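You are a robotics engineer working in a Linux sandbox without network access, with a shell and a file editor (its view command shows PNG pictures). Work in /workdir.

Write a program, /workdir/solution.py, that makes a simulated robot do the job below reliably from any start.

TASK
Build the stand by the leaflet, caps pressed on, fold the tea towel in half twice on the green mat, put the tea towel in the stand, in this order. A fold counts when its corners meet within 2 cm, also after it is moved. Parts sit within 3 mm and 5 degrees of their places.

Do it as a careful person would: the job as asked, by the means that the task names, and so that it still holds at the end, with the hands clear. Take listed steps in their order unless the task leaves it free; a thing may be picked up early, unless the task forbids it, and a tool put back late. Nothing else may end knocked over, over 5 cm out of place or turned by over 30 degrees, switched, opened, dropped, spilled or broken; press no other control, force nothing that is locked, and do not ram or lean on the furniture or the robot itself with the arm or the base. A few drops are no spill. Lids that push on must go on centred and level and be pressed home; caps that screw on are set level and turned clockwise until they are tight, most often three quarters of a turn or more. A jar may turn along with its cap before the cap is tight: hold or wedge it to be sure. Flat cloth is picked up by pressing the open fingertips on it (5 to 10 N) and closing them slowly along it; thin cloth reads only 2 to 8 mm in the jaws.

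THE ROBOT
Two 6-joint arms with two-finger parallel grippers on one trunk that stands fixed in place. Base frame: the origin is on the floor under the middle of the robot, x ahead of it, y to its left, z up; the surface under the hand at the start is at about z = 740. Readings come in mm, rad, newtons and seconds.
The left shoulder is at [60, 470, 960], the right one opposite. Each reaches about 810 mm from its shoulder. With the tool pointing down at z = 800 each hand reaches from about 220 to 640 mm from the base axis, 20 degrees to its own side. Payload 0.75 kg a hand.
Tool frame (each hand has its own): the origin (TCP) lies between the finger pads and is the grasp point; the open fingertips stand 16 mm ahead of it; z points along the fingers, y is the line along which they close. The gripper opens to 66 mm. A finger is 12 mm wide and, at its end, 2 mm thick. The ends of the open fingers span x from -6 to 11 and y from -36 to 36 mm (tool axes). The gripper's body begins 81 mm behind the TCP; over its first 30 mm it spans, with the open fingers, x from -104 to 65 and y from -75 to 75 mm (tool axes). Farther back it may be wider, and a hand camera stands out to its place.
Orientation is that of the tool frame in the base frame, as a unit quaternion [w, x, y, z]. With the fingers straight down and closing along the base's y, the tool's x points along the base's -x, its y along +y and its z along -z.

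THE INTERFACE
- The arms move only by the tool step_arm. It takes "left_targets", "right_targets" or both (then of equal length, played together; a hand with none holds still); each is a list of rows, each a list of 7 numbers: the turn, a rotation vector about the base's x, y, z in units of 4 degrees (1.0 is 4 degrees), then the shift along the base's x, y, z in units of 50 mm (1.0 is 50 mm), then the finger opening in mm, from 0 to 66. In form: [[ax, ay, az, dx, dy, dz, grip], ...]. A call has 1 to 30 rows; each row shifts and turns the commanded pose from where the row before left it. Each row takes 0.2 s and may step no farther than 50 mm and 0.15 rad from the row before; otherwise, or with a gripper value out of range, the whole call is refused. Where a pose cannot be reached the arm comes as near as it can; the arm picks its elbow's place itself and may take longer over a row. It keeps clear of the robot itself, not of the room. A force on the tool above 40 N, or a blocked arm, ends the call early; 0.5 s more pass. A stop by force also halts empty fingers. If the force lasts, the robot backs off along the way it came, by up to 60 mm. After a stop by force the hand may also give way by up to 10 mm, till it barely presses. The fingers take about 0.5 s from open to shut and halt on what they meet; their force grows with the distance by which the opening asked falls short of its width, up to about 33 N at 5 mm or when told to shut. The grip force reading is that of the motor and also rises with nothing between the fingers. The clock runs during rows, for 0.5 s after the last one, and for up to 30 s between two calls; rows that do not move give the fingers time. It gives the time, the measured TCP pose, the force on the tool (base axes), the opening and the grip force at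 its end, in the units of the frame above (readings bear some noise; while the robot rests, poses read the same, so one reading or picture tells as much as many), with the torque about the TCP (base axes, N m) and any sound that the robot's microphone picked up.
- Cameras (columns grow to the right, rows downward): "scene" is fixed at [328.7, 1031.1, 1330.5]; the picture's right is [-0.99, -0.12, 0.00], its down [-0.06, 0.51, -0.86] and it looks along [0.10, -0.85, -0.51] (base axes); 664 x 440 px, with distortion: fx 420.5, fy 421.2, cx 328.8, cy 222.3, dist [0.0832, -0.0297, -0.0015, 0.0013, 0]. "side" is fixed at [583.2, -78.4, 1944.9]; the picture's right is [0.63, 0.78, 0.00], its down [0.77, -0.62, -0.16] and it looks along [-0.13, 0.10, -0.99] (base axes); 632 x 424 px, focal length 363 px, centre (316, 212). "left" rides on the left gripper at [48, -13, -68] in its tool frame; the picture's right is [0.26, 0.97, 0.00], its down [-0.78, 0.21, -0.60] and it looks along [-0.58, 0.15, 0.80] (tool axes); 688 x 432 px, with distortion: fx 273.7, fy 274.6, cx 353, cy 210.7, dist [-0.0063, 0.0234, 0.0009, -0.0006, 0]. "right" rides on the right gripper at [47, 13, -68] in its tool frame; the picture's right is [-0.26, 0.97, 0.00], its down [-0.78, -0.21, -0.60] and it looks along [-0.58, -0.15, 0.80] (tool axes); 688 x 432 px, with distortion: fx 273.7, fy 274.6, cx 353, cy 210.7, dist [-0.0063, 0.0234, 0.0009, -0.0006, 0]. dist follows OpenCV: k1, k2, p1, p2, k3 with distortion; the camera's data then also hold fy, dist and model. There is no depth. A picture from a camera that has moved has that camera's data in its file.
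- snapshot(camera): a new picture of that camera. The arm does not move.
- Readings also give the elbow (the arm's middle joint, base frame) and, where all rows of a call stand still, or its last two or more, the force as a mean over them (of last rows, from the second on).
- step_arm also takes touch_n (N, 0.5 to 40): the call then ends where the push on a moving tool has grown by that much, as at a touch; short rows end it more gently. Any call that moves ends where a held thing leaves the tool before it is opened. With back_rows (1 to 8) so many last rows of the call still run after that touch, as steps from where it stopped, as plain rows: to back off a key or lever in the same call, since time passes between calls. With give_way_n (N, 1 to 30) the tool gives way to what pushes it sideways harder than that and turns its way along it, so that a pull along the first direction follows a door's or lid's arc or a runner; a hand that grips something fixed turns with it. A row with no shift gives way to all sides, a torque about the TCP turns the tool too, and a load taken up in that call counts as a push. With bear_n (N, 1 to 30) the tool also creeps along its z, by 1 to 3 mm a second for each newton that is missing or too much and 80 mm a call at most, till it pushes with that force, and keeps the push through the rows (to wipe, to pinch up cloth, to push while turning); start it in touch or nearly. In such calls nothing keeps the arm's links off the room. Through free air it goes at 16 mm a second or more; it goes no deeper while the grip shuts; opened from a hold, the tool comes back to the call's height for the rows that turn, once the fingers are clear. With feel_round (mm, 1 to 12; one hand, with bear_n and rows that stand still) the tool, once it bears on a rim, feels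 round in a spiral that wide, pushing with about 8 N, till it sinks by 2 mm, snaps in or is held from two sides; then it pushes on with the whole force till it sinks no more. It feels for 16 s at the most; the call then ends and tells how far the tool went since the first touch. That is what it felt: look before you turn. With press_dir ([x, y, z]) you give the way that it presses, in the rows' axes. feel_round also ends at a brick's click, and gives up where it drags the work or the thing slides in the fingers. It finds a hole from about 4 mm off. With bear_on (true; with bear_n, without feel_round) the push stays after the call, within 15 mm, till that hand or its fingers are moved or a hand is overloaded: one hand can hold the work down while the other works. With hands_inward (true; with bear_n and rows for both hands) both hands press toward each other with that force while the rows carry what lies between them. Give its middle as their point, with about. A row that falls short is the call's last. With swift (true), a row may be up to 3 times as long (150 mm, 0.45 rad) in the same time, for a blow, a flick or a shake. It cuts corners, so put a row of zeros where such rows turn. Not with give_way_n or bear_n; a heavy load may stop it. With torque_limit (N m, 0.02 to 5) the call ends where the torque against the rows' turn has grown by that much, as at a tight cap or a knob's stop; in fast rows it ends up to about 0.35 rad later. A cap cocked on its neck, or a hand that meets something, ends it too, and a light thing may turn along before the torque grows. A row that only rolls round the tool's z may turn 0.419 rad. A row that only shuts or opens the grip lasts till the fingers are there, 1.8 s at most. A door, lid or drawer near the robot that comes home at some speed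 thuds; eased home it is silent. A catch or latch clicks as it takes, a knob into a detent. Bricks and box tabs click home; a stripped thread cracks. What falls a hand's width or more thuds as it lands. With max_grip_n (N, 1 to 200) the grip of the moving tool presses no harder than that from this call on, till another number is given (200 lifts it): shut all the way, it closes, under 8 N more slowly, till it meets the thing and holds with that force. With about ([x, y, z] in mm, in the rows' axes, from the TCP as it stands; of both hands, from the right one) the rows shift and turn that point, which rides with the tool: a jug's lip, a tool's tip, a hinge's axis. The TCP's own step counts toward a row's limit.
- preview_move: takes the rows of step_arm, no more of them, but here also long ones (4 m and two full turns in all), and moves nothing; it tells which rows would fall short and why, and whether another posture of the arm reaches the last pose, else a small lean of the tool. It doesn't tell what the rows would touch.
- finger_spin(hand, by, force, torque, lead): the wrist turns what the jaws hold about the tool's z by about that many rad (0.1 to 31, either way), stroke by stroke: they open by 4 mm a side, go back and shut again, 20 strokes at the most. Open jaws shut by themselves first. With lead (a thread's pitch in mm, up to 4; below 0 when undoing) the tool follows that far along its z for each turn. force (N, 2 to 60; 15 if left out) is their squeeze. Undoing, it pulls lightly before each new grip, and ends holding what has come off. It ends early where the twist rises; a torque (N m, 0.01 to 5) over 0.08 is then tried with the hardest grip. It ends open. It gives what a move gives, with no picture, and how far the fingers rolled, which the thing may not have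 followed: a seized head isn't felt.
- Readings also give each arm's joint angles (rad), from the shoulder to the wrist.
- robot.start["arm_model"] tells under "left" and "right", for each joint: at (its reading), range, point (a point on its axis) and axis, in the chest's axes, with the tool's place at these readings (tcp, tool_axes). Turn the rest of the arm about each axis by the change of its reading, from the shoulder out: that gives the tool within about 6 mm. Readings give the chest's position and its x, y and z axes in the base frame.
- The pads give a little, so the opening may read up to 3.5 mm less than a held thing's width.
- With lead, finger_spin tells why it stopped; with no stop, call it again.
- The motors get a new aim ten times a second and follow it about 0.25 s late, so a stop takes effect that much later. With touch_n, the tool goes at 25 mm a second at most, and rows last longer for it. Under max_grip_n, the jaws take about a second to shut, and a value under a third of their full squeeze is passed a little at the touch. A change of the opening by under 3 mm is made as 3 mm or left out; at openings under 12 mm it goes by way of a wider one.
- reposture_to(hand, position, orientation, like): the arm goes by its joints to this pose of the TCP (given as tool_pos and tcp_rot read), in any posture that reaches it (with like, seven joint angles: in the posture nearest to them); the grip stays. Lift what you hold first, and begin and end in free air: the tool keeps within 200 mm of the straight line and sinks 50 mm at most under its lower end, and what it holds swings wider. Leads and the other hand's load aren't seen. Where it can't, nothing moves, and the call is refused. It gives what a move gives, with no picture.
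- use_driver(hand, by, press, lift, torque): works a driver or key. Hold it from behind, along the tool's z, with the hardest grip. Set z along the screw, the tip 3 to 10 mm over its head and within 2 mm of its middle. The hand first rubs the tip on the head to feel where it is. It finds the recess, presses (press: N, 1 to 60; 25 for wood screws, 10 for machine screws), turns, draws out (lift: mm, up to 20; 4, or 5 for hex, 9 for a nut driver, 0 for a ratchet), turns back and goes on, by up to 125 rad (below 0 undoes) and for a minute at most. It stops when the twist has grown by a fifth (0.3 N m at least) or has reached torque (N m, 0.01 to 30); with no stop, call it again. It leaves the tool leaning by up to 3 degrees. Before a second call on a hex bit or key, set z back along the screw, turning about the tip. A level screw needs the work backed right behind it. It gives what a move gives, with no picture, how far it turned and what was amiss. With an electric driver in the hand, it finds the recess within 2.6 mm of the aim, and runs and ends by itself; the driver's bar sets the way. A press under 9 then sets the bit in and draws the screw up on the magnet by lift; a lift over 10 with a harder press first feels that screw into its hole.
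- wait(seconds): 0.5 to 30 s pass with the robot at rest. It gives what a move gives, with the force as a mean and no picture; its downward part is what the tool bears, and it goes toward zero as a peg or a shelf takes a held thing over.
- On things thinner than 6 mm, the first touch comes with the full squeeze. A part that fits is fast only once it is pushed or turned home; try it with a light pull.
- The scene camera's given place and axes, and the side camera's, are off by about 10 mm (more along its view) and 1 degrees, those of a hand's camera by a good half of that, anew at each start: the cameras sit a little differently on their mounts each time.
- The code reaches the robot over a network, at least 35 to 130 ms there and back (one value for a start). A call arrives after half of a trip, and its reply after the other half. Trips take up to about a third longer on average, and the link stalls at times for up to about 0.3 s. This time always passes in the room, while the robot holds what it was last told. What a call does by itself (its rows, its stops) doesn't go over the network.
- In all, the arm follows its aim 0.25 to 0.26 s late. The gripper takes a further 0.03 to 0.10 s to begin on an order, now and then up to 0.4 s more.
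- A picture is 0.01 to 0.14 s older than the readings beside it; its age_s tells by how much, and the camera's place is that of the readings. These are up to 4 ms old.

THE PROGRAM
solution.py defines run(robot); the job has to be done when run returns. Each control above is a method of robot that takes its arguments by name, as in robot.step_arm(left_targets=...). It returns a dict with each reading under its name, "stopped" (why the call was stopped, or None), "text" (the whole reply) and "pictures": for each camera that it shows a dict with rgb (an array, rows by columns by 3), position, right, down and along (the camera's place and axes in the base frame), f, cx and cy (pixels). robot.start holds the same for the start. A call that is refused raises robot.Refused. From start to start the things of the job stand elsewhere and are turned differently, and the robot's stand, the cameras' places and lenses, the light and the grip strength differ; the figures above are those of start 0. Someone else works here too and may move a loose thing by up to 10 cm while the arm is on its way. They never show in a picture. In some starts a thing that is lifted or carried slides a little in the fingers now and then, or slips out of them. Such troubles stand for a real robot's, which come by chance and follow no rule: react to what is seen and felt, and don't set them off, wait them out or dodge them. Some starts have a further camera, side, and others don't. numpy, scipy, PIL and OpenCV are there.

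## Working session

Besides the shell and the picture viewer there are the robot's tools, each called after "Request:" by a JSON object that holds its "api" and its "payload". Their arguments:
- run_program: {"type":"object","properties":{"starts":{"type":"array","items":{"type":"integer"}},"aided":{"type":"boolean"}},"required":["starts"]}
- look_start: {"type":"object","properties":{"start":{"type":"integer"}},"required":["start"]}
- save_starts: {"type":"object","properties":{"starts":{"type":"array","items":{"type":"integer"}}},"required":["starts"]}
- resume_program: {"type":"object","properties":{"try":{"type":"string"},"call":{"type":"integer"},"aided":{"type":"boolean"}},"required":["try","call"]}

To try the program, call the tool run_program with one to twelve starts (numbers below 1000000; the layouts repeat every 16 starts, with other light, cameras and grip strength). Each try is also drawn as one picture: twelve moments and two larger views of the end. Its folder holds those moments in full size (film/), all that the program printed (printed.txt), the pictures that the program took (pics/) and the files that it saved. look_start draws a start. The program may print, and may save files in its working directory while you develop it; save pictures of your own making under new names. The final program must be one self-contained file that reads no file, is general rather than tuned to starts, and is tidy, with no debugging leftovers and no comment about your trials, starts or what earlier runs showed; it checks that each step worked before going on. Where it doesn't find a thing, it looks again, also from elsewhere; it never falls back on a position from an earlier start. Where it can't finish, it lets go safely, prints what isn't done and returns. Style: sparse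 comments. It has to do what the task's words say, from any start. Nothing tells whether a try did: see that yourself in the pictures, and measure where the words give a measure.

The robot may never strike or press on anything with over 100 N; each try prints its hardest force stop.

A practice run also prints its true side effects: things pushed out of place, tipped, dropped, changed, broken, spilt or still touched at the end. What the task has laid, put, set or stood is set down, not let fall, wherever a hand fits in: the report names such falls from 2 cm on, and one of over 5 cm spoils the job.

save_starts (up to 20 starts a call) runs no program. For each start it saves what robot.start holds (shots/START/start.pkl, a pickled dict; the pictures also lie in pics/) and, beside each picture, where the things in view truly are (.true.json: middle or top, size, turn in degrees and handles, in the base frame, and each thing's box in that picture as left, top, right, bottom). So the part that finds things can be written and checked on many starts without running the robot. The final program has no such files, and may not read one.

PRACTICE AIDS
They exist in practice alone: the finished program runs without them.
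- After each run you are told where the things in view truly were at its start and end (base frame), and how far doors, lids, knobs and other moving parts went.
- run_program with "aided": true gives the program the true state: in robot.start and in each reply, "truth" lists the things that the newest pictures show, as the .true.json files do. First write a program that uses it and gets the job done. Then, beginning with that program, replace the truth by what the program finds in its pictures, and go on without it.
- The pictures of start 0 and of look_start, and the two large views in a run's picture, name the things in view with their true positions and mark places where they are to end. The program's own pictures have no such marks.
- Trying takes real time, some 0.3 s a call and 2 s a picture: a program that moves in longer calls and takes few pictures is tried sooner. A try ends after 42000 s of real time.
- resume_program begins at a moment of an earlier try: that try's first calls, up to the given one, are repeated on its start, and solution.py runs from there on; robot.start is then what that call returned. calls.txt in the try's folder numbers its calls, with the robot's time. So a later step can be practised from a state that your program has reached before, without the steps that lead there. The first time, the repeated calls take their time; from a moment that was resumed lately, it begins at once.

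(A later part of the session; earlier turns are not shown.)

Request:
{"api": "run_program", "payload": {"starts": [350,354,355,356,357,358,359,360,361,362,363,364]}}

```text
start 350: the program ran to its end; ended at 1726 s after 984 calls; force stops 0; side effects: none; picture: runs/162_start350/film.png
truly, at the start (base frame, mm): stand middle [426.0, -362.0, 779.0], turned -79.0 degrees; long slat middle [308.0, 405.0, 755.0], turned -89.0 degrees; long slat middle [351.0, 406.0, 754.0], turned -90.0 degrees; long slat middle [394.0, 351.0, 754.0], turned -89.0 degrees; long slat middle [436.0, 406.0, 754.0], turned -90.0 degrees; short slat middle [479.0, 447.0, 754.0], turned -90.0 degrees; short slat middle [522.0, 447.0, 754.0], turned -90.0 degrees; short slat middle [564.0, 447.0, 754.0], turned -90.0 degrees; short slat middle [603.0, 493.0, 754.0], turned -91.0 degrees; price board middle [426.0, -362.0, 778.0], turned -79.0 degrees; dowel cap middle [503.0, 300.0, 758.0], turned 128.0 degrees; dowel cap middle [581.0, 302.0, 758.0], turned -156.0 degrees; tea towel middle [418.0, 38.0, 741.0], its own corners [[313.0, 266.0, 750.0], [246.0, -128.0, 741.0], [517.0, -184.0, 741.0], [583.0, 211.0, 741.0]], 100% lying open; green mat top [435.0, -20.0, 740.0], turned -90.0 degrees; stand top [426.0, -362.0, 752.0], turned -79.0 degrees; slat board middle [458.0, 406.0, 744.0], turned -90.0 degrees
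truly, at the end (base frame, mm): stand middle [419.0, -363.0, 779.0], turned -78.0 degrees; long slat middle [440.0, -460.0, 757.0], turned -168.0 degrees; long slat middle [400.0, -265.0, 757.0], turned -169.0 degrees; long slat middle [440.0, -461.0, 779.0], turned -169.0 degrees; long slat middle [399.0, -264.0, 779.0], turned -168.0 degrees; short slat middle [547.0, -337.0, 768.0], turned -78.0 degrees; short slat middle [292.0, -389.0, 768.0], turned -78.0 degrees; short slat middle [547.0, -337.0, 790.0], turned -78.0 degrees; short slat middle [291.0, -389.0, 790.0], turned -78.0 degrees; price board middle [546.0, -337.0, 822.0], turned -78.0 degrees; dowel cap middle [312.0, -488.0, 806.0], turned 29.0 degrees; dowel cap middle [272.0, -292.0, 806.0], turned 146.0 degrees; tea towel middle [427.0, -366.0, 757.0], its own corners [[316.0, -320.0, 753.0], [330.0, -319.0, 764.0], [322.0, -321.0, 757.0], [322.0, -322.0, 755.0]], 26% lying open; green mat top [435.0, -20.0, 740.0], turned -90.0 degrees; stand top [419.0, -363.0, 752.0], turned -78.0 degrees; slat board middle [458.0, 406.0, 744.0], turned -90.0 degrees

start 354: the program ran to its end; ended at 1830 s after 1045 calls; force stops 0; side effects: none; picture: runs/162_start354/film.png
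truly, at the start (base frame, mm): stand middle [503.0, -452.0, 779.0], turned -92.0 degrees; long slat middle [317.0, 219.0, 754.0], turned 80.0 degrees; long slat middle [376.0, 346.0, 754.0], turned -91.0 degrees; long slat middle [419.0, 346.0, 754.0], turned -91.0 degrees; long slat middle [462.0, 345.0, 754.0], turned -91.0 degrees; short slat middle [505.0, 384.0, 754.0], turned -91.0 degrees; short slat middle [548.0, 384.0, 754.0], turned -91.0 degrees; short slat middle [628.0, 419.0, 754.0], turned -96.0 degrees; short slat middle [716.0, 313.0, 745.0], turned 92.0 degrees; price board middle [503.0, -452.0, 778.0], turned -92.0 degrees; dowel cap middle [547.0, 194.0, 758.0], turned 164.0 degrees; dowel cap middle [609.0, 207.0, 758.0], turned 115.0 degrees; tea towel middle [490.0, -91.0, 741.0], its own corners [[287.0, 60.0, 741.0], [418.0, -320.0, 741.0], [683.0, -240.0, 745.0], [553.0, 140.0, 741.0]], 100% lying open; green mat top [485.0, -70.0, 740.0], turned -90.0 degrees; stand top [503.0, -452.0, 752.0], turned -92.0 degrees; slat board middle [483.0, 345.0, 744.0], turned -91.0 degrees
truly, at the end (base frame, mm): stand middle [490.0, -448.0, 779.0], turned -90.0 degrees; long slat middle [492.0, -348.0, 757.0], turned 0.0 degrees; long slat middle [489.0, -548.0, 757.0], turned 179.0 degrees; long slat middle [490.0, -549.0, 779.0], turned 180.0 degrees; long slat middle [492.0, -348.0, 779.0], turned 180.0 degrees; short slat middle [620.0, -449.0, 768.0], turned -90.0 degrees; short slat middle [361.0, -447.0, 768.0], turned -91.0 degrees; short slat middle [621.0, -449.0, 790.0], turned -90.0 degrees; short slat middle [359.0, -447.0, 790.0], turned 90.0 degrees; price board middle [621.0, -450.0, 822.0], turned -90.0 degrees; dowel cap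 middle [360.0, -547.0, 806.0], turned 73.0 degrees; dowel cap middle [361.0, -347.0, 806.0], turned 58.0 degrees; tea towel middle [495.0, -455.0, 757.0], its own corners [[398.0, -385.0, 753.0], [406.0, -390.0, 766.0], [403.0, -389.0, 756.0], [404.0, -393.0, 755.0]], 25% lying open; green mat top [485.0, -70.0, 740.0], turned -90.0 degrees; stand top [490.0, -448.0, 752.0], turned -90.0 degrees; slat board middle [483.0, 345.0, 744.0], turned -91.0 degrees

start 355: the program ran to its end; ended at 1742 s after 1011 calls; force stops 1, the hardest at 40 N; side effects: none; picture: runs/162_start355/film.png
truly, at the start (base frame, mm): stand middle [405.0, -316.0, 779.0], turned -94.0 degrees; long slat middle [285.0, 445.0, 754.0], turned -90.0 degrees; long slat middle [328.0, 445.0, 754.0], turned -90.0 degrees; long slat middle [370.0, 445.0, 754.0], turned -90.0 degrees; long slat middle [413.0, 445.0, 754.0], turned -90.0 degrees; short slat middle [456.0, 485.0, 754.0], turned -90.0 degrees; short slat middle [499.0, 485.0, 754.0], turned -90.0 degrees; short slat middle [542.0, 485.0, 754.0], turned -90.0 degrees; short slat middle [620.0, 514.0, 751.0], turned -103.0 degrees; price board middle [405.0, -316.0, 778.0], turned -94.0 degrees; dowel cap middle [459.0, 288.0, 758.0], turned 162.0 degrees; dowel cap middle [674.0, 353.0, 749.0], turned -136.0 degrees; tea towel middle [377.0, 69.0, 740.0], its own corners [[295.0, 304.0, 760.0], [210.0, -77.0, 705.0], [453.0, -161.0, 741.0], [559.0, 225.0, 741.0]], 100% lying open; green mat top [435.0, 30.0, 740.0], turned -90.0 degrees; stand top [405.0, -316.0, 752.0], turned -94.0 degrees
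truly, at the end (base frame, mm): stand middle [395.0, -316.0, 779.0], turned -93.0 degrees; long slat middle [391.0, -415.0, 757.0], turned 177.0 degrees; long slat middle [400.0, -217.0, 757.0], turned 177.0 degrees; long slat middle [391.0, -416.0, 779.0], turned 177.0 degrees; long slat middle [401.0, -216.0, 779.0], turned 178.0 degrees; short slat middle [525.0, -321.0, 768.0], turned -93.0 degrees; short slat middle [266.0, -310.0, 768.0], turned -93.0 degrees; short slat middle [526.0, -322.0, 790.0], turned -93.0 degrees; short slat middle [265.0, -309.0, 790.0], turned 87.0 degrees; price board middle [525.0, -321.0, 822.0], turned 87.0 degrees; dowel cap middle [261.0, -410.0, 806.0], turned 88.0 degrees; dowel cap middle [270.0, -210.0, 806.0], turned 167.0 degrees; tea towel middle [401.0, -321.0, 757.0], its own corners [[311.0, -250.0, 753.0], [315.0, -250.0, 767.0], [312.0, -250.0, 758.0], [315.0, -253.0, 755.0]], 27% lying open; green mat top [435.0, 30.0, 740.0], turned -90.0 degrees; stand top [395.0, -316.0, 752.0], turned -93.0 degrees; slat board middle [435.0, 445.0, 744.0], turned -90.0 degrees

start 356: the program ran to its end; ended at 1969 s after 1143 calls; force stops 0; side effects: none; picture: runs/162_start356/film.png
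truly, at the start (base frame, mm): stand middle [430.0, -313.0, 779.0], turned -94.0 degrees; long slat middle [283.0, 462.0, 754.0], turned -87.0 degrees; long slat middle [326.0, 464.0, 754.0], turned -87.0 degrees; long slat middle [368.0, 467.0, 754.0], turned -87.0 degrees; long slat middle [411.0, 469.0, 754.0], turned -87.0 degrees; short slat middle [452.0, 511.0, 754.0], turned -87.0 degrees; short slat middle [494.0, 514.0, 754.0], turned -87.0 degrees; short slat middle [537.0, 516.0, 754.0], turned -87.0 degrees; short slat middle [580.0, 518.0, 754.0], turned -87.0 degrees; price board middle [430.0, -313.0, 778.0], turned -94.0 degrees; dowel cap middle [518.0, 356.0, 758.0], turned 86.0 degrees; dowel cap middle [741.0, 383.0, 749.0], turned -113.0 degrees; tea towel middle [420.0, 69.0, 741.0], its own corners [[259.0, 263.0, 741.0], [296.0, -135.0, 741.0], [572.0, -121.0, 741.0], [535.0, 279.0, 741.0]], 100% lying open; green mat top [435.0, 30.0, 740.0], turned -90.0 degrees; stand top [430.0, -313.0, 752.0], turned -94.0 degrees; stand leaflet middle [741.0, 30.0, 873.0], turned -78.0 degrees
truly, at the end (base frame, mm): stand middle [423.0, -313.0, 779.0], turned -93.0 degrees; long slat middle [418.0, -413.0, 757.0], turned 177.0 degrees; long slat middle [430.0, -212.0, 757.0], turned 177.0 degrees; long slat middle [417.0, -414.0, 779.0], turned 177.0 degrees; long slat middle [429.0, -213.0, 779.0], turned 177.0 degrees; short slat middle [554.0, -321.0, 768.0], turned -93.0 degrees; short slat middle [294.0, -305.0, 768.0], turned -93.0 degrees; short slat middle [553.0, -321.0, 790.0], turned -93.0 degrees; short slat middle [293.0, -305.0, 790.0], turned -93.0 degrees; price board middle [553.0, -320.0, 822.0], turned -93.0 degrees; dowel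 cap middle [288.0, -405.0, 806.0], turned 1.0 degrees; dowel cap middle [299.0, -206.0, 806.0], turned -174.0 degrees; tea towel middle [431.0, -323.0, 758.0], its own corners [[337.0, -249.0, 753.0], [347.0, -251.0, 762.0], [343.0, -251.0, 758.0], [345.0, -255.0, 755.0]], 26% lying open; green mat top [435.0, 30.0, 740.0], turned -90.0 degrees; stand top [423.0, -313.0, 752.0], turned -93.0 degrees; slat board middle [433.0, 470.0, 744.0], turned -87.0 degrees

start 357: the program ran to its end; ended at 1693 s after 964 calls; force stops 0; side effects: none; picture: runs/162_start357/film.png
truly, at the start (base frame, mm): stand middle [500.0, -488.0, 779.0], turned -97.0 degrees; long slat middle [338.0, 315.0, 754.0], turned -89.0 degrees; long slat middle [380.0, 316.0, 754.0], turned -89.0 degrees; long slat middle [423.0, 316.0, 754.0], turned -89.0 degrees; long slat middle [466.0, 317.0, 754.0], turned -89.0 degrees; short slat middle [508.0, 357.0, 754.0], turned -89.0 degrees; short slat middle [551.0, 358.0, 754.0], turned -89.0 degrees; short slat middle [594.0, 358.0, 754.0], turned -89.0 degrees; short slat middle [723.0, 323.0, 751.0], turned 159.0 degrees; price board middle [500.0, -488.0, 778.0], turned -97.0 degrees; dowel cap middle [534.0, 192.0, 758.0], turned -89.0 degrees; dowel cap middle [708.0, 175.0, 749.0], turned 138.0 degrees; tea towel middle [446.0, -78.0, 741.0], its own corners [[371.0, 160.0, 753.0], [257.0, -220.0, 727.0], [515.0, -311.0, 741.0], [633.0, 72.0, 741.0]], 100% lying open; green mat top [485.0, -120.0, 740.0], turned -90.0 degrees; stand top [500.0, -488.0, 752.0], turned -97.0 degrees; slat board middle [488.0, 317.0, 744.0], turned -89.0 degrees
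truly, at the end (base frame, mm): stand middle [491.0, -486.0, 779.0], turned -95.0 degrees; long slat middle [482.0, -586.0, 757.0], turned 175.0 degrees; long slat middle [501.0, -387.0, 757.0], turned 175.0 degrees; long slat middle [482.0, -587.0, 779.0], turned 175.0 degrees; long slat middle [501.0, -388.0, 779.0], turned 175.0 degrees; short slat middle [621.0, -499.0, 768.0], turned -95.0 degrees; short slat middle [361.0, -475.0, 768.0], turned -95.0 degrees; short slat middle [620.0, -499.0, 790.0], turned -95.0 degrees; short slat middle [361.0, -475.0, 790.0], turned 85.0 degrees; price board middle [621.0, -499.0, 822.0], turned -95.0 degrees; dowel cap middle [353.0, -574.0, 806.0], turned 167.0 degrees; dowel cap middle [371.0, -375.0, 806.0], turned 74.0 degrees; tea towel middle [496.0, -495.0, 757.0], its own corners [[402.0, -425.0, 753.0], [407.0, -426.0, 765.0], [408.0, -420.0, 757.0], [409.0, -431.0, 755.0]], 26% lying open; green mat top [485.0, -120.0, 740.0], turned -90.0 degrees; stand top [491.0, -486.0, 752.0], turned -95.0 degrees; slat board middle [488.0, 317.0, 744.0], turned -89.0 degrees

start 358: the program ran to its end; ended at 1931 s after 1077 calls; force stops 0; side effects: none; picture: runs/162_start358/film.png
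truly, at the start (base frame, mm): stand middle [431.0, -323.0, 779.0], turned -76.0 degrees; long slat middle [296.0, 456.0, 754.0], turned -89.0 degrees; long slat middle [339.0, 457.0, 754.0], turned -89.0 degrees; long slat middle [382.0, 378.0, 754.0], turned 90.0 degrees; long slat middle [424.0, 458.0, 754.0], turned -89.0 degrees; short slat middle [467.0, 499.0, 754.0], turned -89.0 degrees; short slat middle [513.0, 545.0, 754.0], turned 90.0 degrees; short slat middle [552.0, 500.0, 754.0], turned -89.0 degrees; short slat middle [674.0, 524.0, 745.0], turned 80.0 degrees; price board middle [431.0, -323.0, 778.0], turned -76.0 degrees; dowel cap middle [503.0, 283.0, 751.0], turned 13.0 degrees; dowel cap middle [606.0, 349.0, 758.0], turned -93.0 degrees; tea towel middle [361.0, 25.0, 740.0], its own corners [[247.0, 251.0, 741.0], [213.0, -147.0, 708.0], [467.0, -194.0, 741.0], [520.0, 204.0, 741.0]], 100% lying open; green mat top [435.0, 30.0, 740.0], turned -90.0 degrees; stand top [431.0, -323.0, 752.0], turned -76.0 degrees; stand leaflet middle [740.0, 9.0, 873.0], turned -83.0 degrees
truly, at the end (base frame, mm): stand middle [416.0, -323.0, 779.0], turned -75.0 degrees; long slat middle [442.0, -420.0, 757.0], turned -165.0 degrees; long slat middle [391.0, -226.0, 757.0], turned -165.0 degrees; long slat middle [441.0, -421.0, 779.0], turned 15.0 degrees; long slat middle [391.0, -226.0, 779.0], turned -165.0 degrees; short slat middle [542.0, -290.0, 768.0], turned -75.0 degrees; short slat middle [291.0, -355.0, 768.0], turned 105.0 degrees; short slat middle [542.0, -290.0, 790.0], turned -75.0 degrees; short slat middle [290.0, -357.0, 790.0], turned -75.0 degrees; price board middle [542.0, -290.0, 822.0], turned -75.0 degrees; dowel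 cap middle [316.0, -453.0, 806.0], turned 26.0 degrees; dowel cap middle [265.0, -259.0, 806.0], turned -151.0 degrees; tea towel middle [426.0, -326.0, 758.0], its own corners [[314.0, -290.0, 753.0], [327.0, -289.0, 767.0], [318.0, -294.0, 758.0], [320.0, -290.0, 755.0]], 26% lying open; green mat top [435.0, 30.0, 740.0], turned -90.0 degrees; stand top [416.0, -323.0, 752.0], turned -75.0 degrees; slat board middle [446.0, 459.0, 744.0], turned -89.0 degrees

start 359: the program ran to its end; ended at 1699 s after 1012 calls; force stops 0; side effects: none; picture: runs/162_start359/film.png
truly, at the start (base frame, mm): stand middle [449.0, -460.0, 779.0], turned -70.0 degrees; long slat middle [282.0, 308.0, 754.0], turned -89.0 degrees; long slat middle [325.0, 309.0, 754.0], turned -89.0 degrees; long slat middle [368.0, 309.0, 754.0], turned -89.0 degrees; long slat middle [411.0, 310.0, 754.0], turned -89.0 degrees; short slat middle [453.0, 350.0, 754.0], turned -89.0 degrees; short slat middle [496.0, 351.0, 754.0], turned -89.0 degrees; short slat middle [539.0, 351.0, 754.0], turned -89.0 degrees; short slat middle [745.0, 324.0, 745.0], turned -96.0 degrees; price board middle [449.0, -460.0, 778.0], turned -70.0 degrees; dowel cap middle [508.0, 181.0, 758.0], turned -2.0 degrees; dowel cap middle [688.0, 157.0, 749.0], turned 123.0 degrees; tea towel middle [411.0, -118.0, 741.0], its own corners [[320.0, 117.0, 741.0], [229.0, -273.0, 741.0], [496.0, -346.0, 741.0], [588.0, 44.0, 741.0]], 100% lying open; green mat top [435.0, -120.0, 740.0], turned -90.0 degrees; slat board middle [432.0, 310.0, 744.0], turned -89.0 degrees
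truly, at the end (base frame, mm): stand middle [436.0, -458.0, 779.0], turned -66.0 degrees; long slat middle [476.0, -550.0, 757.0], turned -156.0 degrees; long slat middle [397.0, -367.0, 757.0], turned -156.0 degrees; long slat middle [477.0, -550.0, 779.0], turned -156.0 degrees; long slat middle [396.0, -366.0, 779.0], turned -156.0 degrees; short slat middle [554.0, -406.0, 768.0], turned 114.0 degrees; short slat middle [316.0, -510.0, 768.0], turned 113.0 degrees; short slat middle [555.0, -406.0, 790.0], turned 113.0 degrees; short slat middle [315.0, -510.0, 790.0], turned 114.0 degrees; price board middle [555.0, -407.0, 822.0], turned -67.0 degrees; dowel cap middle [356.0, -602.0, 806.0], turned -106.0 degrees; dowel cap middle [276.0, -418.0, 806.0], turned 47.0 degrees; tea towel middle [446.0, -463.0, 758.0], its own corners [[329.0, -440.0, 753.0], [341.0, -440.0, 765.0], [335.0, -440.0, 758.0], [334.0, -440.0, 755.0]], 26% lying open; green mat top [435.0, -120.0, 740.0], turned -90.0 degrees; stand top [436.0, -458.0, 752.0], turned -66.0 degrees; slat board middle [432.0, 310.0, 744.0], turned -89.0 degrees

start 360: the program ran to its end; ended at 2201 s after 1273 calls; force stops 0; side effects: none; picture: runs/162_start360/film.png
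truly, at the start (base frame, mm): stand middle [429.0, -386.0, 779.0], turned -69.0 degrees; long slat middle [285.0, 395.0, 754.0], turned -90.0 degrees; long slat middle [328.0, 395.0, 754.0], turned -90.0 degrees; long slat middle [731.0, 381.0, 745.0], turned 57.0 degrees; long slat middle [413.0, 395.0, 754.0], turned -90.0 degrees; short slat middle [456.0, 435.0, 754.0], turned -90.0 degrees; short slat middle [500.0, 463.0, 754.0], turned -95.0 degrees; short slat middle [542.0, 435.0, 754.0], turned -90.0 degrees; short slat middle [584.0, 435.0, 754.0], turned -90.0 degrees; price board middle [429.0, -386.0, 778.0], turned -69.0 degrees; dowel cap middle [480.0, 270.0, 758.0], turned -90.0 degrees; dowel cap middle [523.0, 274.0, 758.0], turned 10.0 degrees; tea towel middle [408.0, -51.0, 741.0], its own corners [[208.0, 103.0, 737.0], [332.0, -278.0, 741.0], [599.0, -202.0, 741.0], [474.0, 179.0, 741.0]], 100% lying open; green mat top [435.0, -20.0, 740.0], turned -90.0 degrees; stand top [429.0, -386.0, 752.0], turned -69.0 degrees; slat board middle [435.0, 395.0, 744.0], turned -90.0 degrees
truly, at the end (base frame, mm): stand middle [418.0, -385.0, 779.0], turned -67.0 degrees; long slat middle [458.0, -477.0, 757.0], turned -157.0 degrees; long slat middle [379.0, -292.0, 757.0], turned -157.0 degrees; long slat middle [379.0, -292.0, 779.0], turned -157.0 degrees; long slat middle [457.0, -477.0, 779.0], turned -157.0 degrees; short slat middle [538.0, -334.0, 768.0], turned -67.0 degrees; short slat middle [299.0, -435.0, 768.0], turned -67.0 degrees; short slat middle [538.0, -334.0, 790.0], turned -67.0 degrees; short slat middle [297.0, -435.0, 790.0], turned -67.0 degrees; price board middle [538.0, -334.0, 822.0], turned -67.0 degrees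; dowel cap middle [338.0, -528.0, 806.0], turned 173.0 degrees; dowel cap middle [259.0, -344.0, 806.0], turned -49.0 degrees; tea towel middle [435.0, -387.0, 759.0], its own corners [[321.0, -362.0, 753.0], [330.0, -358.0, 763.0], [326.0, -357.0, 758.0], [324.0, -359.0, 755.0]], 26% lying open; green mat top [435.0, -20.0, 740.0], turned -90.0 degrees; stand top [418.0, -385.0, 752.0], turned -67.0 degrees; slat board middle [435.0, 395.0, 744.0], turned -90.0 degrees

start 361: the program ran to its end; ended at 1998 s after 1168 calls; force stops 1, the hardest at 47 N; side effects: stand cap1 on the floor; picture: runs/162_start361/film.png
truly, at the start (base frame, mm): stand middle [501.0, -383.0, 779.0], turned -77.0 degrees; long slat middle [338.0, 394.0, 754.0], turned -93.0 degrees; long slat middle [381.0, 392.0, 754.0], turned -93.0 degrees; long slat middle [423.0, 390.0, 754.0], turned -93.0 degrees; long slat middle [466.0, 388.0, 754.0], turned -93.0 degrees; short slat middle [511.0, 426.0, 754.0], turned -93.0 degrees; short slat middle [754.0, 364.0, 745.0], turned 103.0 degrees; short slat middle [596.0, 422.0, 754.0], turned -93.0 degrees; short slat middle [639.0, 420.0, 754.0], turned -93.0 degrees; price board middle [501.0, -383.0, 778.0], turned -77.0 degrees; dowel cap middle [548.0, 357.0, 758.0], turned 177.0 degrees; dowel cap middle [642.0, 241.0, 758.0], turned -170.0 degrees; tea towel middle [525.0, -4.0, 741.0], its own corners [[364.0, 191.0, 741.0], [401.0, -208.0, 741.0], [677.0, -194.0, 741.0], [640.0, 206.0, 741.0]], 100% lying open; green mat top [485.0, -20.0, 740.0], turned -90.0 degrees; stand top [501.0, -383.0, 752.0], turned -77.0 degrees
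truly, at the end (base frame, mm): stand middle [498.0, -384.0, 779.0], turned -77.0 degrees; long slat middle [521.0, -482.0, 757.0], turned -167.0 degrees; long slat middle [476.0, -287.0, 757.0], turned -167.0 degrees; long slat middle [522.0, -481.0, 779.0], turned -167.0 degrees; long slat middle [476.0, -287.0, 779.0], turned -167.0 degrees; short slat middle [625.0, -354.0, 768.0], turned -77.0 degrees; short slat middle [372.0, -414.0, 790.0], turned 103.0 degrees; short slat middle [371.0, -414.0, 768.0], turned -77.0 degrees; short slat middle [624.0, -353.0, 790.0], turned -77.0 degrees; price board middle [625.0, -353.0, 822.0], turned -77.0 degrees; dowel cap middle [395.0, -511.0, 806.0], turned 75.0 degrees; dowel cap middle [-167.0, -591.0, 11.0], turned -4.0 degrees; tea towel middle [509.0, -5.0, 741.0], its own corners [[358.0, 192.0, 741.0], [382.0, -206.0, 741.0], [651.0, -196.0, 741.0], [632.0, 201.0, 741.0]], 100% lying open; green mat top [485.0, -20.0, 740.0], turned -90.0 degrees; stand top [498.0, -384.0, 752.0], turned -77.0 degrees; slat board middle [488.0, 387.0, 744.0], turned -93.0 degrees
Stopped at cap 2: no cap was found. Not done: cap 2, the first fold, the second fold, smoothing the hem, matching the corners, putting the towel in the stand, tidying it there.

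start 362: the program ran to its end; ended at 1800 s after 1043 calls; force stops 0; side effects: stand cap1 on the floor; picture: runs/162_start362/film.png
truly, at the start (base frame, mm): stand middle [441.0, -409.0, 779.0], turned -89.0 degrees; long slat middle [285.0, 395.0, 754.0], turned -90.0 degrees; long slat middle [328.0, 395.0, 754.0], turned -90.0 degrees; long slat middle [371.0, 395.0, 754.0], turned -90.0 degrees; long slat middle [413.0, 395.0, 754.0], turned -90.0 degrees; short slat middle [456.0, 435.0, 754.0], turned -90.0 degrees; short slat middle [499.0, 435.0, 754.0], turned -90.0 degrees; short slat middle [630.0, 238.0, 753.0], turned -7.0 degrees; short slat middle [728.0, 476.0, 745.0], turned -80.0 degrees; price board middle [441.0, -409.0, 778.0], turned -89.0 degrees; dowel cap middle [480.0, 270.0, 758.0], turned -90.0 degrees; dowel cap middle [655.0, 333.0, 749.0], turned 128.0 degrees; tea towel middle [415.0, -22.0, 741.0], its own corners [[251.0, 170.0, 741.0], [294.0, -228.0, 741.0], [570.0, -210.0, 741.0], [528.0, 189.0, 741.0]], 100% lying open; green mat top [435.0, -20.0, 740.0], turned -90.0 degrees; stand top [441.0, -409.0, 752.0], turned -89.0 degrees; slat board middle [435.0, 395.0, 744.0], turned -90.0 degrees
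truly, at the end (base frame, mm): stand middle [439.0, -409.0, 779.0], turned -89.0 degrees; long slat middle [442.0, -509.0, 757.0], turned -179.0 degrees; long slat middle [437.0, -310.0, 757.0], turned -179.0 degrees; long slat middle [442.0, -510.0, 779.0], turned -179.0 degrees; long slat middle [437.0, -310.0, 779.0], turned -179.0 degrees; short slat middle [568.0, -407.0, 768.0], turned -89.0 degrees; short slat middle [310.0, -413.0, 768.0], turned -89.0 degrees; short slat middle [568.0, -406.0, 790.0], turned -89.0 degrees; short slat middle [309.0, -413.0, 790.0], turned -88.0 degrees; price board middle [569.0, -406.0, 822.0], turned -89.0 degrees; dowel cap middle [311.0, -512.0, 806.0], turned 170.0 degrees; dowel cap middle [914.0, -582.0, 12.0], turned 85.0 degrees; tea towel middle [447.0, -9.0, 741.0], its own corners [[301.0, 195.0, 741.0], [311.0, -205.0, 741.0], [587.0, -204.0, 741.0], [574.0, 193.0, 741.0]], 100% lying open; green mat top [435.0, -20.0, 740.0], turned -90.0 degrees; stand top [439.0, -409.0, 752.0], turned -89.0 degrees; slat board middle [435.0, 395.0, 744.0], turned -90.0 degrees
Stopped at cap 2: the right arm cannot reach [ 616. -292.  934.]. Not done: cap 2, the first fold, the second fold, smoothing the hem, matching the corners, putting the towel in the stand, tidying it there.

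start 363: the program ran to its end; ended at 1612 s after 925 calls; force stops 0; side effects: none; picture: runs/162_start363/film.png
truly, at the start (base frame, mm): stand middle [446.0, -311.0, 779.0], turned -92.0 degrees; long slat middle [307.0, 431.0, 754.0], turned -80.0 degrees; long slat middle [349.0, 439.0, 754.0], turned -80.0 degrees; long slat middle [391.0, 447.0, 754.0], turned -80.0 degrees; long slat middle [433.0, 454.0, 754.0], turned -80.0 degrees; short slat middle [468.0, 502.0, 754.0], turned -80.0 degrees; short slat middle [510.0, 509.0, 754.0], turned -80.0 degrees; short slat middle [552.0, 517.0, 754.0], turned -80.0 degrees; short slat middle [639.0, 469.0, 751.0], turned -72.0 degrees; price board middle [446.0, -311.0, 778.0], turned -92.0 degrees; dowel cap middle [578.0, 361.0, 758.0], turned 63.0 degrees; dowel cap middle [614.0, 301.0, 749.0], turned -111.0 degrees; tea towel middle [456.0, 2.0, 741.0], its own corners [[274.0, 176.0, 741.0], [357.0, -210.0, 762.0], [628.0, -169.0, 741.0], [547.0, 223.0, 741.0]], 100% lying open; green mat top [435.0, 30.0, 740.0], turned -90.0 degrees; stand top [446.0, -311.0, 752.0], turned -92.0 degrees; slat board middle [455.0, 458.0, 744.0], turned -80.0 degrees
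truly, at the end (base frame, mm): stand middle [446.0, -312.0, 779.0], turned -92.0 degrees; long slat middle [444.0, -412.0, 757.0], turned 178.0 degrees; long slat middle [449.0, -212.0, 757.0], turned 178.0 degrees; long slat middle [443.0, -411.0, 779.0], turned 178.0 degrees; long slat middle [449.0, -212.0, 779.0], turned 179.0 degrees; short slat middle [576.0, -315.0, 768.0], turned -91.0 degrees; short slat middle [316.0, -308.0, 768.0], turned -91.0 degrees; short slat middle [576.0, -315.0, 790.0], turned -91.0 degrees; short slat middle [317.0, -308.0, 790.0], turned -92.0 degrees; price board middle [576.0, -315.0, 822.0], turned -92.0 degrees; dowel cap middle [319.0, -209.0, 806.0], turned 5.0 degrees; dowel cap middle [313.0, -408.0, 806.0], turned 164.0 degrees; tea towel middle [384.0, 91.0, 746.0], its own corners [[428.0, 199.0, 741.0], [429.0, 113.0, 747.0], [438.0, 108.0, 748.0], [415.0, 209.0, 741.0]], 28% lying open; green mat top [435.0, 30.0, 740.0], turned -90.0 degrees; stand top [446.0, -312.0, 752.0], turned -92.0 degrees; slat board middle [455.0, 458.0, 744.0], turned -80.0 degrees
Stopped at matching the corners: the layers of the towel do not lie on each other. Not done: matching the corners, putting the towel in the stand, tidying it there.

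start 364: the program ran to its end; ended at 1783 s after 1024 calls; force stops 0; side effects: none; picture: runs/162_start364/film.png
truly, at the start (base frame, mm): stand middle [481.0, -457.0, 779.0], turned -79.0 degrees; long slat middle [315.0, 302.0, 745.0], turned 96.0 degrees; long slat middle [391.0, 348.0, 754.0], turned -82.0 degrees; long slat middle [434.0, 354.0, 754.0], turned -82.0 degrees; long slat middle [476.0, 360.0, 754.0], turned -82.0 degrees; short slat middle [513.0, 406.0, 754.0], turned -82.0 degrees; short slat middle [555.0, 412.0, 754.0], turned -82.0 degrees; short slat middle [597.0, 418.0, 754.0], turned -82.0 degrees; short slat middle [680.0, 393.0, 751.0], turned -69.0 degrees; price board middle [481.0, -457.0, 778.0], turned -79.0 degrees; dowel cap middle [575.0, 238.0, 758.0], turned -51.0 degrees; dowel cap middle [651.0, 239.0, 758.0], turned 46.0 degrees; tea towel middle [481.0, -37.0, 741.0], its own corners [[408.0, 201.0, 757.0], [288.0, -178.0, 741.0], [550.0, -270.0, 741.0], [668.0, 111.0, 741.0]], 100% lying open; green mat top [485.0, -70.0, 740.0], turned -90.0 degrees; stand top [481.0, -457.0, 752.0], turned -79.0 degrees; stand leaflet middle [792.0, -97.0, 873.0], turned -82.0 degrees
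truly, at the end (base frame, mm): stand middle [467.0, -461.0, 779.0], turned -78.0 degrees; long slat middle [489.0, -559.0, 757.0], turned 12.0 degrees; long slat middle [447.0, -364.0, 757.0], turned -168.0 degrees; long slat middle [488.0, -560.0, 779.0], turned -168.0 degrees; long slat middle [447.0, -362.0, 779.0], turned -168.0 degrees; short slat middle [594.0, -435.0, 768.0], turned -78.0 degrees; short slat middle [341.0, -488.0, 768.0], turned -78.0 degrees; short slat middle [595.0, -434.0, 790.0], turned -78.0 degrees; short slat middle [339.0, -488.0, 790.0], turned 102.0 degrees; price board middle [595.0, -434.0, 822.0], turned -78.0 degrees; dowel cap middle [361.0, -586.0, 806.0], turned -156.0 degrees; dowel cap middle [319.0, -390.0, 806.0], turned -24.0 degrees; tea towel middle [475.0, -466.0, 757.0], its own corners [[363.0, -422.0, 753.0], [374.0, -421.0, 762.0], [371.0, -419.0, 758.0], [372.0, -429.0, 755.0]], 25% lying open; green mat top [485.0, -70.0, 740.0], turned -90.0 degrees; stand top [467.0, -461.0, 752.0], turned -78.0 degrees; slat board middle [497.0, 363.0, 744.0], turned -82.0 degrees
```

```bash
cd /workdir
ls runs/162_start361 runs/162_start361/film | head -30; ls runs/162_start361/pics | wc -l; grep -a -n -i -E "thud|snap|click|slip|leaves|left the|stopp" runs/162_start361/calls.txt | cut -c1-220 | head -20; sed -n 800,803p runs/162_start361/calls.txt | cut -c1-300
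```

```text
runs/162_start361:
calls.txt
film
film.png
pics
printed.txt
solution.py

runs/162_start361/film:
00_0s.png
01_52s.png
02_109s.png
03_181s.png
04_292s.png
05_488s.png
06_670s.png
07_870s.png
08_1074s.png
09_1337s.png
10_1659s.png
11_1998s.png
654
4:4 7.7 s snapshot
6:6 10.6 s snapshot
8:8 13.2 s snapshot
10:10 17.2 s snapshot
12:12 20.1 s snapshot
14:14 23.2 s snapshot
16:16 26.1 s snapshot
18:18 30.0 s snapshot
20:20 32.5 s snapshot
23:23 39.4 s snapshot
25:25 42.3 s snapshot
27:27 45.0 s snapshot
29:29 48.9 s snapshot
31:31 51.9 s snapshot
33:33 55.0 s snapshot
35:35 57.9 s snapshot
37:37 61.8 s snapshot
39:39 64.1 s snapshot
42:42 74.5 s snapshot
45:45 77.7 s snapshot
800 1416.5 s reposture_to
801 1417.5 s step_arm
802 1418.7 s step_arm
803 1419.8 s step_arm
```

View /workdir/runs/162_start363/film.png

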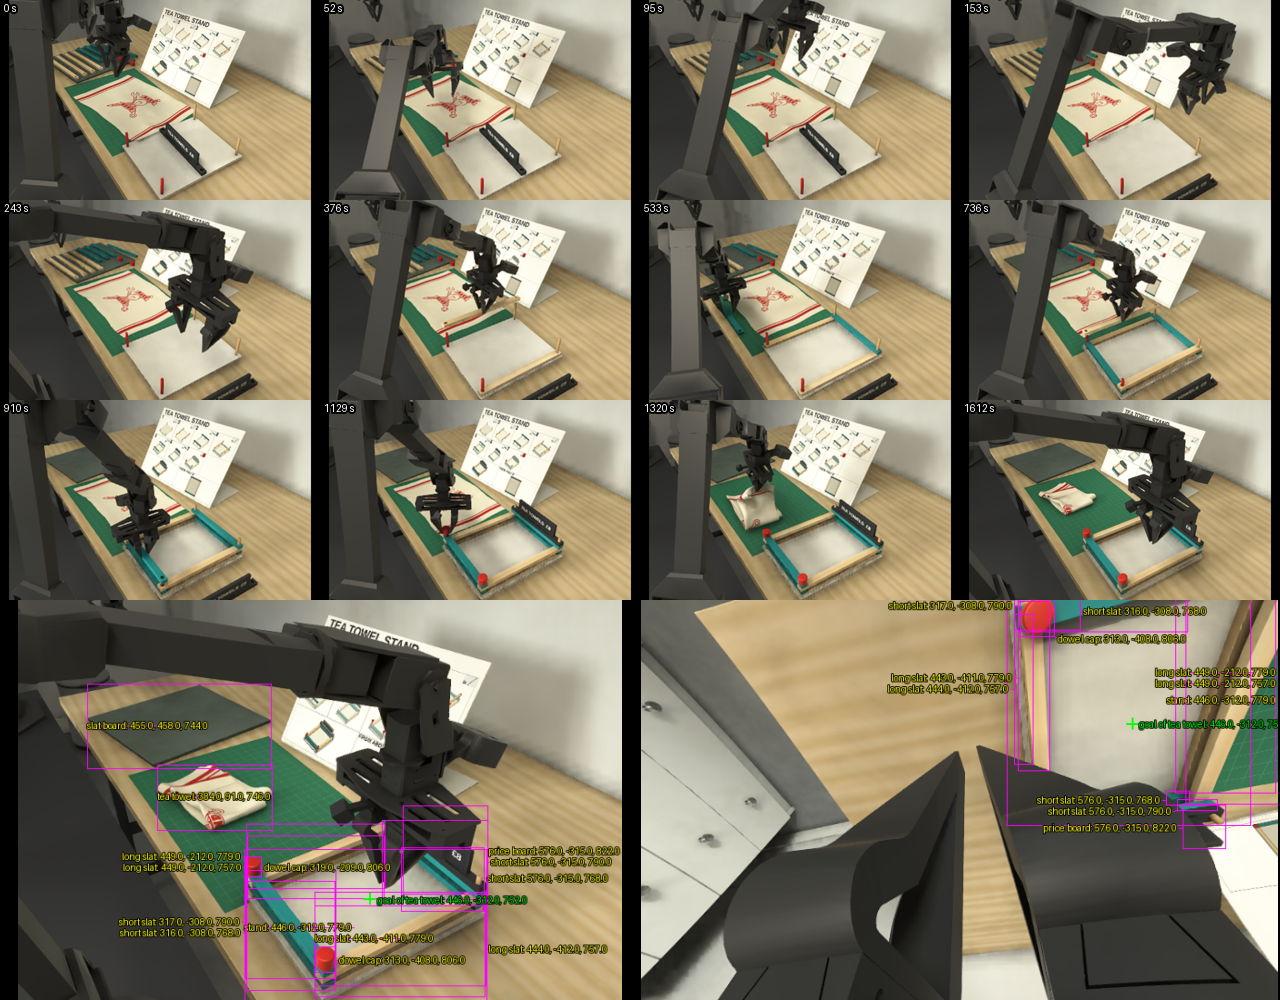

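```bash
cd /workdir && ls runs/162_start363/pics | tail -4; cat runs/162_start363/pics/$(ls runs/162_start363/pics | grep json | tail -1) | cut -c1-400; cat > dev/t159.py <<'EOF'
# pictures of a final-build run between two robot times: t159.py RUN_startS t0 t1 [scale]
import sys,glob,re,cv2,numpy as np
from lib import grid
d='/workdir/runs/'+sys.argv[1]; t0,t1=map(float,sys.argv[2:4]); sc=float(sys.argv[4]) if len(sys.argv)>4 else 0.45
snaps=[(int(l.split()[0]),float(l.split()[1])) for l in open(d+'/calls.txt') if 'snapshot' in l]
P=[p for p in sorted(glob.glob(d+'/pics/*.png')) if not p.split('/')[-1].startswith('000')]
print(len(snaps),len(P))
sel=[(s,p) for s,p in zip(snaps,P) if t0<=s[1]<=t1]
grid([cv2.imread(p)[...,::-1] for s,p in sel],cols=int(1560/688/sc),scale=sc,labels=['%d %.0fs %s'%(*s,p.split('_')[-1][0]) for s,p in sel]); print(len(sel))
EOF
cd dev; python3 t159.py 162_start363 1150 1380; grep -a -v -E "snapshot$|step_arm$" ../runs/162_start36[123]/calls.txt | cut -c1-200 | awk '{print $1,$2,$4,$5,$6,$7,$8,$9,$10}' | sed 's/.*start//' | tail -30
```

```text
982_left.json
982_left.png
987_left.json
987_left.png
{"position": [416.7, 123.2, 926.3], "right": [0.0008, 0.9994, 0.036], "down": [0.8974, -0.0166, 0.441], "along": [0.4413, 0.032, -0.8968], "f": 273.7, "cx": 353.0, "cy": 210.7, "fy": 274.6, "dist": [-0.0063, 0.0234, 0.0009, -0.0006, 0], "model": "radial", "age_s": 0.049}
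184 184
25
363/calls.txt:418 753.5 reposture_to      
363/calls.txt:446 799.3 reposture_to      
363/calls.txt:462 830.0 reposture_to      
363/calls.txt:467 838.7 reposture_to      
363/calls.txt:497 889.1 reposture_to      
363/calls.txt:513 919.2 reposture_to      
363/calls.txt:541 969.3 reposture_to      
363/calls.txt:547 978.9 reposture_to      
363/calls.txt:580 1032.5 reposture_to      
363/calls.txt:588 1048.5 reposture_to      
363/calls.txt:604 1072.5 reposture_to      
363/calls.txt:626 1109.6 reposture_to      
363/calls.txt:643 1135.8 reposture_to      
363/calls.txt:659 1160.7 reposture_to      
363/calls.txt:671 1177.3 reposture_to      
363/calls.txt:686 1209.6 reposture_to      
363/calls.txt:708 1242.8 reposture_to      
363/calls.txt:735 1287.6 reposture_to      
363/calls.txt:737 1291.4 reposture_to      
363/calls.txt:763 1339.6 reposture_to      
363/calls.txt:771 1352.3 reposture_to      
363/calls.txt:802 1410.0 reposture_to      
363/calls.txt:814 1428.9 reposture_to      
363/calls.txt:830 1453.9 reposture_to      
363/calls.txt:845 1475.3 reposture_to      
363/calls.txt:859 1494.8 reposture_to      
363/calls.txt:879 1527.3 reposture_to      
363/calls.txt:894 1551.2 reposture_to      
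363/calls.txt:896 1552.8 reposture_to      
363/calls.txt:921 1603.2 reposture_to      
```

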